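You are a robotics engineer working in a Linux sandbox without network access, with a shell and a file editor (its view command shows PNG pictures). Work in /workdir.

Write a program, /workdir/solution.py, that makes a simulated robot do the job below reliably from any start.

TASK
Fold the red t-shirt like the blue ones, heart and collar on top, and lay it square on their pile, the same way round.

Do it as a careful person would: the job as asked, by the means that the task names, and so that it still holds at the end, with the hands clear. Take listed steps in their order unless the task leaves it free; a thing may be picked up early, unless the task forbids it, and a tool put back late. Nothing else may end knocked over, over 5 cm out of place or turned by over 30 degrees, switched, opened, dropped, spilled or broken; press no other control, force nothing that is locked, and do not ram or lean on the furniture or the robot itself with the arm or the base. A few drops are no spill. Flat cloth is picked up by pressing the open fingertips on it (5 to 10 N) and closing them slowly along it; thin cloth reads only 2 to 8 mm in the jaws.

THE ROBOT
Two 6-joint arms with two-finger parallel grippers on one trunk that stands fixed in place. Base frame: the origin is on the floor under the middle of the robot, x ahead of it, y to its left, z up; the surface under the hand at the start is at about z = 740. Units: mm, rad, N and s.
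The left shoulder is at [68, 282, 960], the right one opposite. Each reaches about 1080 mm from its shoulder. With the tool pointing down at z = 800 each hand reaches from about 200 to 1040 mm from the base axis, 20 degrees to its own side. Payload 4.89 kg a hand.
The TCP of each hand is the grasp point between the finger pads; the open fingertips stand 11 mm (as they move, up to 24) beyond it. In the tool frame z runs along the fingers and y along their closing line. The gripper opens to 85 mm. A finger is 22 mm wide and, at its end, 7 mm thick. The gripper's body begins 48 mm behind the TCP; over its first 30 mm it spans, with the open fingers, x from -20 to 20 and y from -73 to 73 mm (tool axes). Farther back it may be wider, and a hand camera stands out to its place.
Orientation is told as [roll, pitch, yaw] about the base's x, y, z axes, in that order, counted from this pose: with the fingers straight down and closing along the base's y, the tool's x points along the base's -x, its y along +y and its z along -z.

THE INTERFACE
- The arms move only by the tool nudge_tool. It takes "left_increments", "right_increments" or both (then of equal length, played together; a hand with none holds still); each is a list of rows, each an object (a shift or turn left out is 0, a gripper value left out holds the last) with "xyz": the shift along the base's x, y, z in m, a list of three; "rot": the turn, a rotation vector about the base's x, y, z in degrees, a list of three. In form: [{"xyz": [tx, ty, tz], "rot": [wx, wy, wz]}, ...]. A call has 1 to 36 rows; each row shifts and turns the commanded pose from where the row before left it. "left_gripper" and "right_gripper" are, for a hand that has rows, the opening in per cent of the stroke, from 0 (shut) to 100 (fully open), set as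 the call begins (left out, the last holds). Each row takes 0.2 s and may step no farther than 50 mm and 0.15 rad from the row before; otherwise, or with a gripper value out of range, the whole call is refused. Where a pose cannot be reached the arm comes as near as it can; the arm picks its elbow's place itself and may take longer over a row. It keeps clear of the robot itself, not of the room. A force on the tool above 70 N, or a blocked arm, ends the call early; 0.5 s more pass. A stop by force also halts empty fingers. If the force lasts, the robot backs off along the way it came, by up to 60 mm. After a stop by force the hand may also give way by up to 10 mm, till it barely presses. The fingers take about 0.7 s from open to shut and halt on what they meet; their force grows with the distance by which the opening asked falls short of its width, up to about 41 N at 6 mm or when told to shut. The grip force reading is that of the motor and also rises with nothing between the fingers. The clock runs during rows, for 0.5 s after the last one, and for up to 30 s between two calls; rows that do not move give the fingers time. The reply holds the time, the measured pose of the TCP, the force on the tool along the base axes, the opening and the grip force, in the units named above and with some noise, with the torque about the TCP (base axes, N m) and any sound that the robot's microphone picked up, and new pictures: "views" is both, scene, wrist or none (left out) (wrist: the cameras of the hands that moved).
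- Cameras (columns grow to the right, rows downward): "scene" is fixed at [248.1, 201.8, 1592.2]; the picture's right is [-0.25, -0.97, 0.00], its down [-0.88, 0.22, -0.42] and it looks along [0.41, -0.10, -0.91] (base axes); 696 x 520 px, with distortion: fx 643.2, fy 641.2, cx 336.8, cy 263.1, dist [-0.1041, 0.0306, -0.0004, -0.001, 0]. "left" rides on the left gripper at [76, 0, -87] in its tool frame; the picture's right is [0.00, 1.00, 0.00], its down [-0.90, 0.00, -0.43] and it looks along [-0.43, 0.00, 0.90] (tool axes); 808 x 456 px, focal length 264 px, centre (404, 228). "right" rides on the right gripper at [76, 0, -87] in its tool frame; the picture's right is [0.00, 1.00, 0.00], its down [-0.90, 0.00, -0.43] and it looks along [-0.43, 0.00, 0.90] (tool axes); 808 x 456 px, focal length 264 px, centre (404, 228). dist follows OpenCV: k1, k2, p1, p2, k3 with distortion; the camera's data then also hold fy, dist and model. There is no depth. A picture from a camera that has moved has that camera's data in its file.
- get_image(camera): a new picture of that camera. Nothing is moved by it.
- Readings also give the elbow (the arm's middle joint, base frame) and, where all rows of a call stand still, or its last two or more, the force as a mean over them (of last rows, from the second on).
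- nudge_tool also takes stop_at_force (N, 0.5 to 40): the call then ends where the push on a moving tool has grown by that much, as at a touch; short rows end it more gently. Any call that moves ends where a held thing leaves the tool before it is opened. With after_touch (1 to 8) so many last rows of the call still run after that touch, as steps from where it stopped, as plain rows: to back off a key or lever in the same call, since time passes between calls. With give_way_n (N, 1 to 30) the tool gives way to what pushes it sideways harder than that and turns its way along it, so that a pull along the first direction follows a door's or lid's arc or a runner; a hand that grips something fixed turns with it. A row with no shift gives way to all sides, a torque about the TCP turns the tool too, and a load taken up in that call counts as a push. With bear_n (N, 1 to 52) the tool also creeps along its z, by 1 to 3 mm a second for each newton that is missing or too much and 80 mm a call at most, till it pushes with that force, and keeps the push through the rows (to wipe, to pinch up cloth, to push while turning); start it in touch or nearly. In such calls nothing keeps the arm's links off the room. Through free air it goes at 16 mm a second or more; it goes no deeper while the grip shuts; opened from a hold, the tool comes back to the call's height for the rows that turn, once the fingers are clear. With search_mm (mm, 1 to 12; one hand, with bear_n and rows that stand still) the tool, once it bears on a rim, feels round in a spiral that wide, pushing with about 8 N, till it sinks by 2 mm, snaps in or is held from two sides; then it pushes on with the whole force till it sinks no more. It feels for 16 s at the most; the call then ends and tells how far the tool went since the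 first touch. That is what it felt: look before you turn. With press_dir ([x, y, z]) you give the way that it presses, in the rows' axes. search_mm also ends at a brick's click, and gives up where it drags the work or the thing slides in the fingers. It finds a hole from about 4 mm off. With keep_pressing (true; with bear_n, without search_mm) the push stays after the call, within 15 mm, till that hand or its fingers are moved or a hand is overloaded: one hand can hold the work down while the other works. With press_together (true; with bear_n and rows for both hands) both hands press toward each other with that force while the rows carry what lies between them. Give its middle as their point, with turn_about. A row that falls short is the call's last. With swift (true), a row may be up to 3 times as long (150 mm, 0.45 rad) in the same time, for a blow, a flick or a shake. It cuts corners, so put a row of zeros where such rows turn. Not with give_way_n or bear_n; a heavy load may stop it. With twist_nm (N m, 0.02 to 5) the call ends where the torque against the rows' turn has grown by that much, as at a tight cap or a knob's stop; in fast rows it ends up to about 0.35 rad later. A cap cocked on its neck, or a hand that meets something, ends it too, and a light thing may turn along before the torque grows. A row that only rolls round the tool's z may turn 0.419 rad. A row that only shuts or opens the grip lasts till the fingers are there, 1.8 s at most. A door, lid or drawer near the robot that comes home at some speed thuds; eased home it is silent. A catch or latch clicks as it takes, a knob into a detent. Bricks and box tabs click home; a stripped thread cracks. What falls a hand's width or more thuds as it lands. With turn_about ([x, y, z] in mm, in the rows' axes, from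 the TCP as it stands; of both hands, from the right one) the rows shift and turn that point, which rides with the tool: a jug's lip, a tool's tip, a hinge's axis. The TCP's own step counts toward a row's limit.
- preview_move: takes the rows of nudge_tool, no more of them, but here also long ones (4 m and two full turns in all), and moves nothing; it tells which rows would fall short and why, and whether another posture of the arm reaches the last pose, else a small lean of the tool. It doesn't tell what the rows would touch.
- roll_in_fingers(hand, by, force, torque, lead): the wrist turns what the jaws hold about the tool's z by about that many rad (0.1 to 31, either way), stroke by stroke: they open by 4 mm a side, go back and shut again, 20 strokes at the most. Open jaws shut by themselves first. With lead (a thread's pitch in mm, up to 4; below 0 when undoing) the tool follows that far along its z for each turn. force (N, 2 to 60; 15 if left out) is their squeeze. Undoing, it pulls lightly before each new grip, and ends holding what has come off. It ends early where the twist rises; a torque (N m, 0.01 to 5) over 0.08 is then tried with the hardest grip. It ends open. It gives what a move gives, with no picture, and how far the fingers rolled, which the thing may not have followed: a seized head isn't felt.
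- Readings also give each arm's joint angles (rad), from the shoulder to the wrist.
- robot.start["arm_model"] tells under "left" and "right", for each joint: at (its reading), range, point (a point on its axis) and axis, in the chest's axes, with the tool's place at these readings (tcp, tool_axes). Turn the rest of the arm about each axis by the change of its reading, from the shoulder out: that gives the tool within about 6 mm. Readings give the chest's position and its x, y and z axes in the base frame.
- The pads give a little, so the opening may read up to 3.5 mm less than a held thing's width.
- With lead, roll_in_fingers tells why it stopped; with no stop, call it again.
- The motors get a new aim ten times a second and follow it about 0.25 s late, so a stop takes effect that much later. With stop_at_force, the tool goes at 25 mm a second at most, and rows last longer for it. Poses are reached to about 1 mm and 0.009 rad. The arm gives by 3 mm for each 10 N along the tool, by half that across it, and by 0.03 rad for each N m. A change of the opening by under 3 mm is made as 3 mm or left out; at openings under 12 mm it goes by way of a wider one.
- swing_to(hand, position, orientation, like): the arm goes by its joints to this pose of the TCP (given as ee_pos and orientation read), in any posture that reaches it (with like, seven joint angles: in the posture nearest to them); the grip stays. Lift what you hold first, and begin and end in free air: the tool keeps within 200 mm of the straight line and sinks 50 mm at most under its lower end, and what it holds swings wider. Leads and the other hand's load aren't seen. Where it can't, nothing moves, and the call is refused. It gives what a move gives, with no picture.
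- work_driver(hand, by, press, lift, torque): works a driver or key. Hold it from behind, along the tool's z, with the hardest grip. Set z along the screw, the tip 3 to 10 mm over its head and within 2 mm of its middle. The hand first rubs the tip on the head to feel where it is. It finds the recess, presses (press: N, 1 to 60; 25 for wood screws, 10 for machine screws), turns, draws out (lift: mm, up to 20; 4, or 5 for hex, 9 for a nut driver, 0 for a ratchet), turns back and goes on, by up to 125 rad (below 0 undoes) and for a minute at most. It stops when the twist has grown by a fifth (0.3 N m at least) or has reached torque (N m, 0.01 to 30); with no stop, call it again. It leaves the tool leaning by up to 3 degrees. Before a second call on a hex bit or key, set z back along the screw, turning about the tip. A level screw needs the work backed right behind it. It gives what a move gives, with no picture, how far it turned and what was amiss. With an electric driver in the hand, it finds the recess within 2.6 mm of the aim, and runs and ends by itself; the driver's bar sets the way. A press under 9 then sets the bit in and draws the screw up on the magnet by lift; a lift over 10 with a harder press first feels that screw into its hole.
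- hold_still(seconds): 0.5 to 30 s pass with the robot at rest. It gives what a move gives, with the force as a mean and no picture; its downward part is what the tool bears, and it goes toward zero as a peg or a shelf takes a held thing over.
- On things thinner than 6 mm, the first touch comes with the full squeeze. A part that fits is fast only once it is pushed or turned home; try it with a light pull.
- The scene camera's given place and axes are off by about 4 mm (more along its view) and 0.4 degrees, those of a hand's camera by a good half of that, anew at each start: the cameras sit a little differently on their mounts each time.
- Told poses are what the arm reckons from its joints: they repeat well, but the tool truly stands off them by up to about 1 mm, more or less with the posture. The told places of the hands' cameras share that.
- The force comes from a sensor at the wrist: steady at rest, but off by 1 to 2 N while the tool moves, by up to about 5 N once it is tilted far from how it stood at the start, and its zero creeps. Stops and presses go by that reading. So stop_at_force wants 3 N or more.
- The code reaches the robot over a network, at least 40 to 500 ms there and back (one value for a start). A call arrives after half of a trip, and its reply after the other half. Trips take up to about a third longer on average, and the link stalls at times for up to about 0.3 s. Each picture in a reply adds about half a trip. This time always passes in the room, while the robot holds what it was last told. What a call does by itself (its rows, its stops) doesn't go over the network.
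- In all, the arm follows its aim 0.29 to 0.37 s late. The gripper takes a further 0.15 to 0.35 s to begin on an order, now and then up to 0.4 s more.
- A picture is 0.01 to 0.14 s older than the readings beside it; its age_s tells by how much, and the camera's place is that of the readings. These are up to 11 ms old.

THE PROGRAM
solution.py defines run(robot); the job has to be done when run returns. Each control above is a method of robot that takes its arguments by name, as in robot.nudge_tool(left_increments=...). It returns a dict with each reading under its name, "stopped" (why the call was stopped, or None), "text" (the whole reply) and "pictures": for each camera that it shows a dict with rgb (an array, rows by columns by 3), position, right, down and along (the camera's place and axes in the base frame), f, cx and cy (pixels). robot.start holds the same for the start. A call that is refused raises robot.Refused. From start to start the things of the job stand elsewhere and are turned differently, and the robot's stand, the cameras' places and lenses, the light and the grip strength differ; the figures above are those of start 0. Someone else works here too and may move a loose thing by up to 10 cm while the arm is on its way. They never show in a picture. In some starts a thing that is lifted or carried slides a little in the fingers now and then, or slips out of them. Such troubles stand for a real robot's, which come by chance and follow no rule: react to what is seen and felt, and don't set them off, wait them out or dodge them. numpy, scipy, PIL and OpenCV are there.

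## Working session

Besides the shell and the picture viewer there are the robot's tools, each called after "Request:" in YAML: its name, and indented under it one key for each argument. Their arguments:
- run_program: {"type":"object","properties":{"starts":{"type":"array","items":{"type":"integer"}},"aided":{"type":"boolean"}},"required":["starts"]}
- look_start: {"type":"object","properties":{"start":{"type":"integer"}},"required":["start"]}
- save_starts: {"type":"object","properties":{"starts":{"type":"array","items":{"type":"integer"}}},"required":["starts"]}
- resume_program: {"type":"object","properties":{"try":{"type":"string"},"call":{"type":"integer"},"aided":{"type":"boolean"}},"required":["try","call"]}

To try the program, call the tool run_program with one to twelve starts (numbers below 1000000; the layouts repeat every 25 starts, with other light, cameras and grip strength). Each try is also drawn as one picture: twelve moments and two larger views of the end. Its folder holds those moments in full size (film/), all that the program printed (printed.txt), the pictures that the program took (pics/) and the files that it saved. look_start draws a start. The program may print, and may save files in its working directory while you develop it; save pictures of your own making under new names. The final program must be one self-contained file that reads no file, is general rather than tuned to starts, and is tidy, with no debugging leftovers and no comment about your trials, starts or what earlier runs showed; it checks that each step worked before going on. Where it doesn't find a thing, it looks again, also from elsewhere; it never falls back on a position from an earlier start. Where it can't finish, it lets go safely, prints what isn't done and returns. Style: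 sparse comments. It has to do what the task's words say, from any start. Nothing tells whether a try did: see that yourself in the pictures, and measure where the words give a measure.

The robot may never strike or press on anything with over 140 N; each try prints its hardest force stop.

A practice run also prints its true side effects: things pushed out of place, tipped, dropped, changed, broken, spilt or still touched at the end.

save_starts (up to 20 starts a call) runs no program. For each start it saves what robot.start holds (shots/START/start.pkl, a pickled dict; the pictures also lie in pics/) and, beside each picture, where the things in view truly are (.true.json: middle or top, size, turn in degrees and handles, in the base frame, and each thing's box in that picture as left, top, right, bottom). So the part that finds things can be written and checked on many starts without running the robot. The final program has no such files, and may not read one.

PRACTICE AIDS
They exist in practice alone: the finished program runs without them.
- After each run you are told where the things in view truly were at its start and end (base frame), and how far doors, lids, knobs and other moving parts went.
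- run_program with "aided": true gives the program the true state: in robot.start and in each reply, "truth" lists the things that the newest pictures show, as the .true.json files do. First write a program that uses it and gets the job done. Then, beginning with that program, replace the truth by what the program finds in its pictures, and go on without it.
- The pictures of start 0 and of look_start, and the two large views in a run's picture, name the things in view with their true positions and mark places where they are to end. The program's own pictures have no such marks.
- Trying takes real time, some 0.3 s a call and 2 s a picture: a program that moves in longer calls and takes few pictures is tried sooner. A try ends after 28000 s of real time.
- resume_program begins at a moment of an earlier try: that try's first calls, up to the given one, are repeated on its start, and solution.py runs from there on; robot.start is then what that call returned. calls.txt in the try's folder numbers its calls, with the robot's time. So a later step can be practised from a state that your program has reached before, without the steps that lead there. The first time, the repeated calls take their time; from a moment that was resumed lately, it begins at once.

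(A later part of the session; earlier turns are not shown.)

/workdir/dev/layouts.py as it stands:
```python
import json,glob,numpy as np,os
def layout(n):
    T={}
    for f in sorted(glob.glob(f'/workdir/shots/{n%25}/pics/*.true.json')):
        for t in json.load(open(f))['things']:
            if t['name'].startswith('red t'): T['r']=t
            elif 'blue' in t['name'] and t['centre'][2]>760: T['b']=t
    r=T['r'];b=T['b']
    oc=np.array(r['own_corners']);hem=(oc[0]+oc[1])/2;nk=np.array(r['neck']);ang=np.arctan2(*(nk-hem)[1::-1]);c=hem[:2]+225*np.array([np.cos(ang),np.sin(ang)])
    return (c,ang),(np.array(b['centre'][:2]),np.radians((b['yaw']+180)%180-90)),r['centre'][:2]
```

```bash
cd /workdir; cmp solution.py dev/final_022.py && echo same; python dev/ends2.py 023 6001:702,-358,-95 15011:643,-561,-70; grep -n '#' solution.py | cut -c1-130; grep -n -E "open\(|pickle|truth|import " solution.py
```

```text
same
5000 u -114..109 v -91..94 size 185 x 223
6001 u -112..115 v -105..88 size 193 x 227
7002 u -106..113 v -92..96 size 188 x 219
8003 u -109..113 v -99..97 size 196 x 222
9004 u -113..111 v -92..90 size 182 x 224
10005 u -117..107 v -105..95 size 200 x 224
11006 u -108..123 v -92..100 size 192 x 231
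12007 u -115..111 v -92..92 size 184 x 226
13008 u -120..103 v -101..92 size 193 x 223
14009 u -110..112 v -104..87 size 191 x 222
15011 u -109..117 v -99..85 size 184 x 226
16023 u -118..107 v -93..90 size 183 x 225
59:# ---------------------------------------------------------------- arm geometry
140:# ---------------------------------------------------------------- motion
212:# ---------------------------------------------------------------- seeing
418:# ---------------------------------------------------------------- planning
429:# The fold's way onto the pile: u, height over the pile, share of the twist that is left.
539:# ---------------------------------------------------------------- the job
7:from collections import namedtuple
8:from contextlib import suppress
9:from itertools import chain
11:import cv2
12:import numpy as np
13:from scipy.spatial import cKDTree
14:from scipy.spatial.transform import Rotation as Rot
```

View /workdir/view/a.jpg

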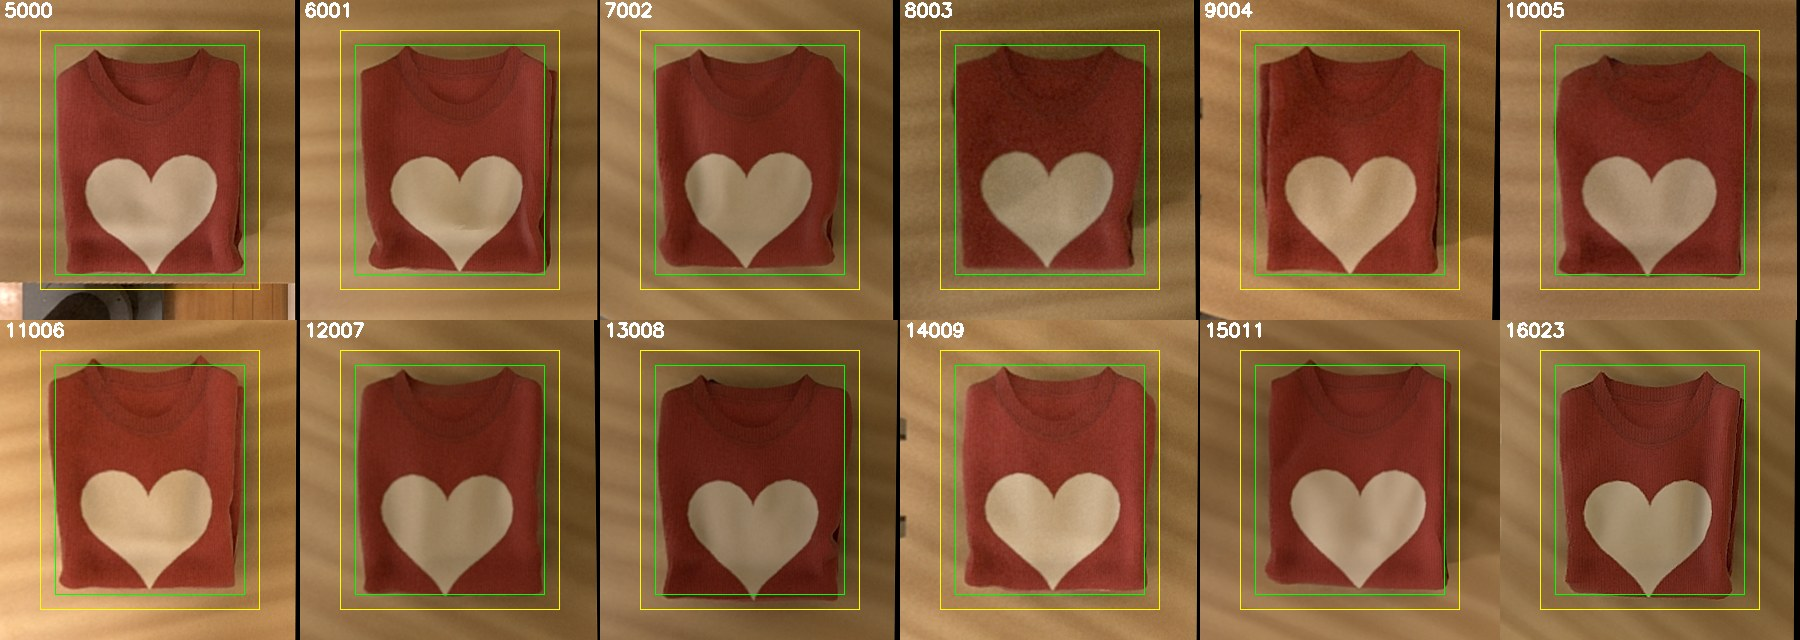

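View /workdir/runs/023_start15011/film.png

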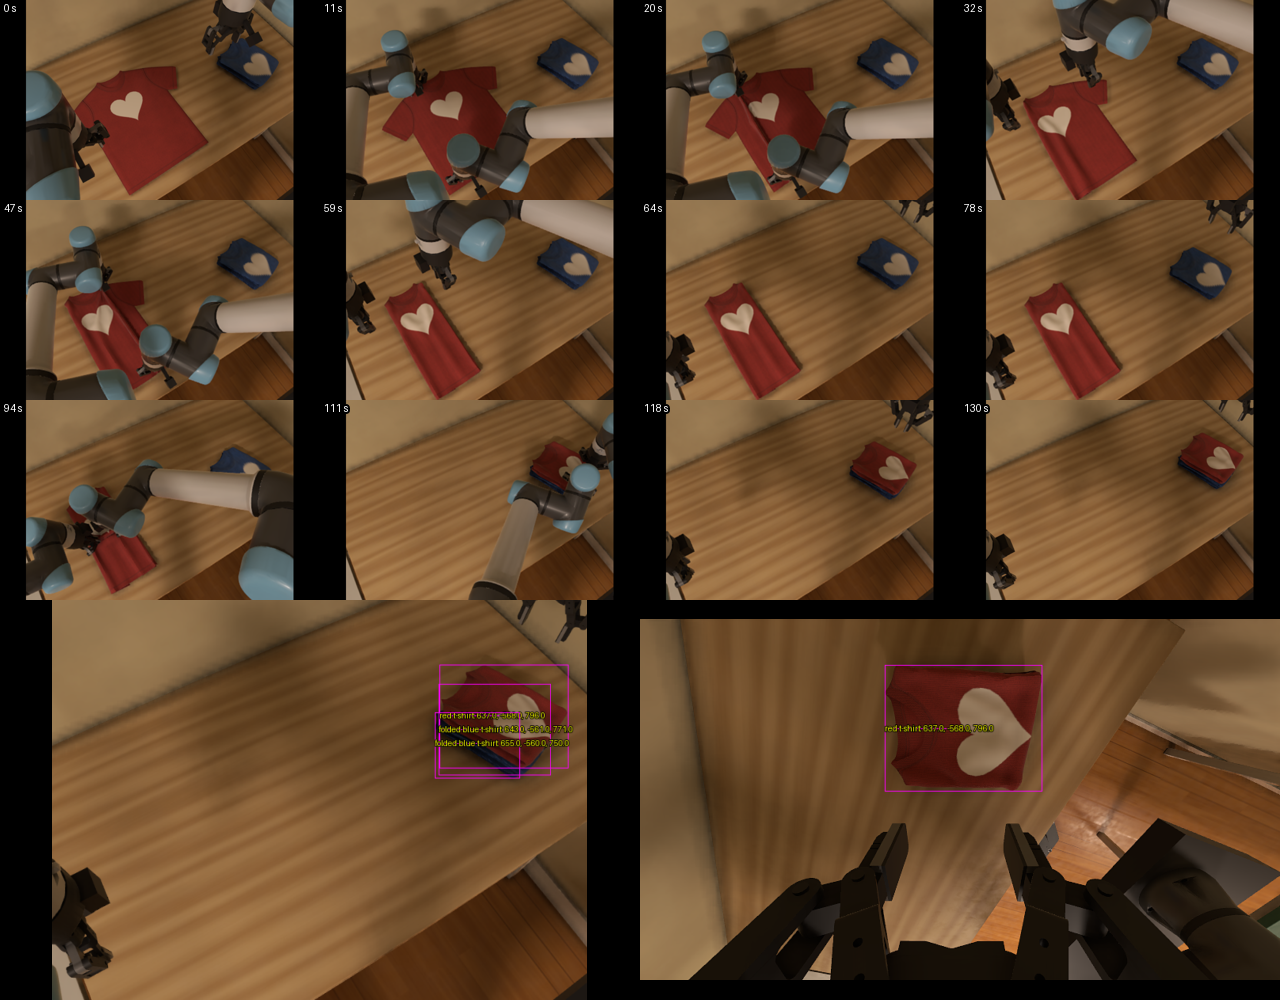

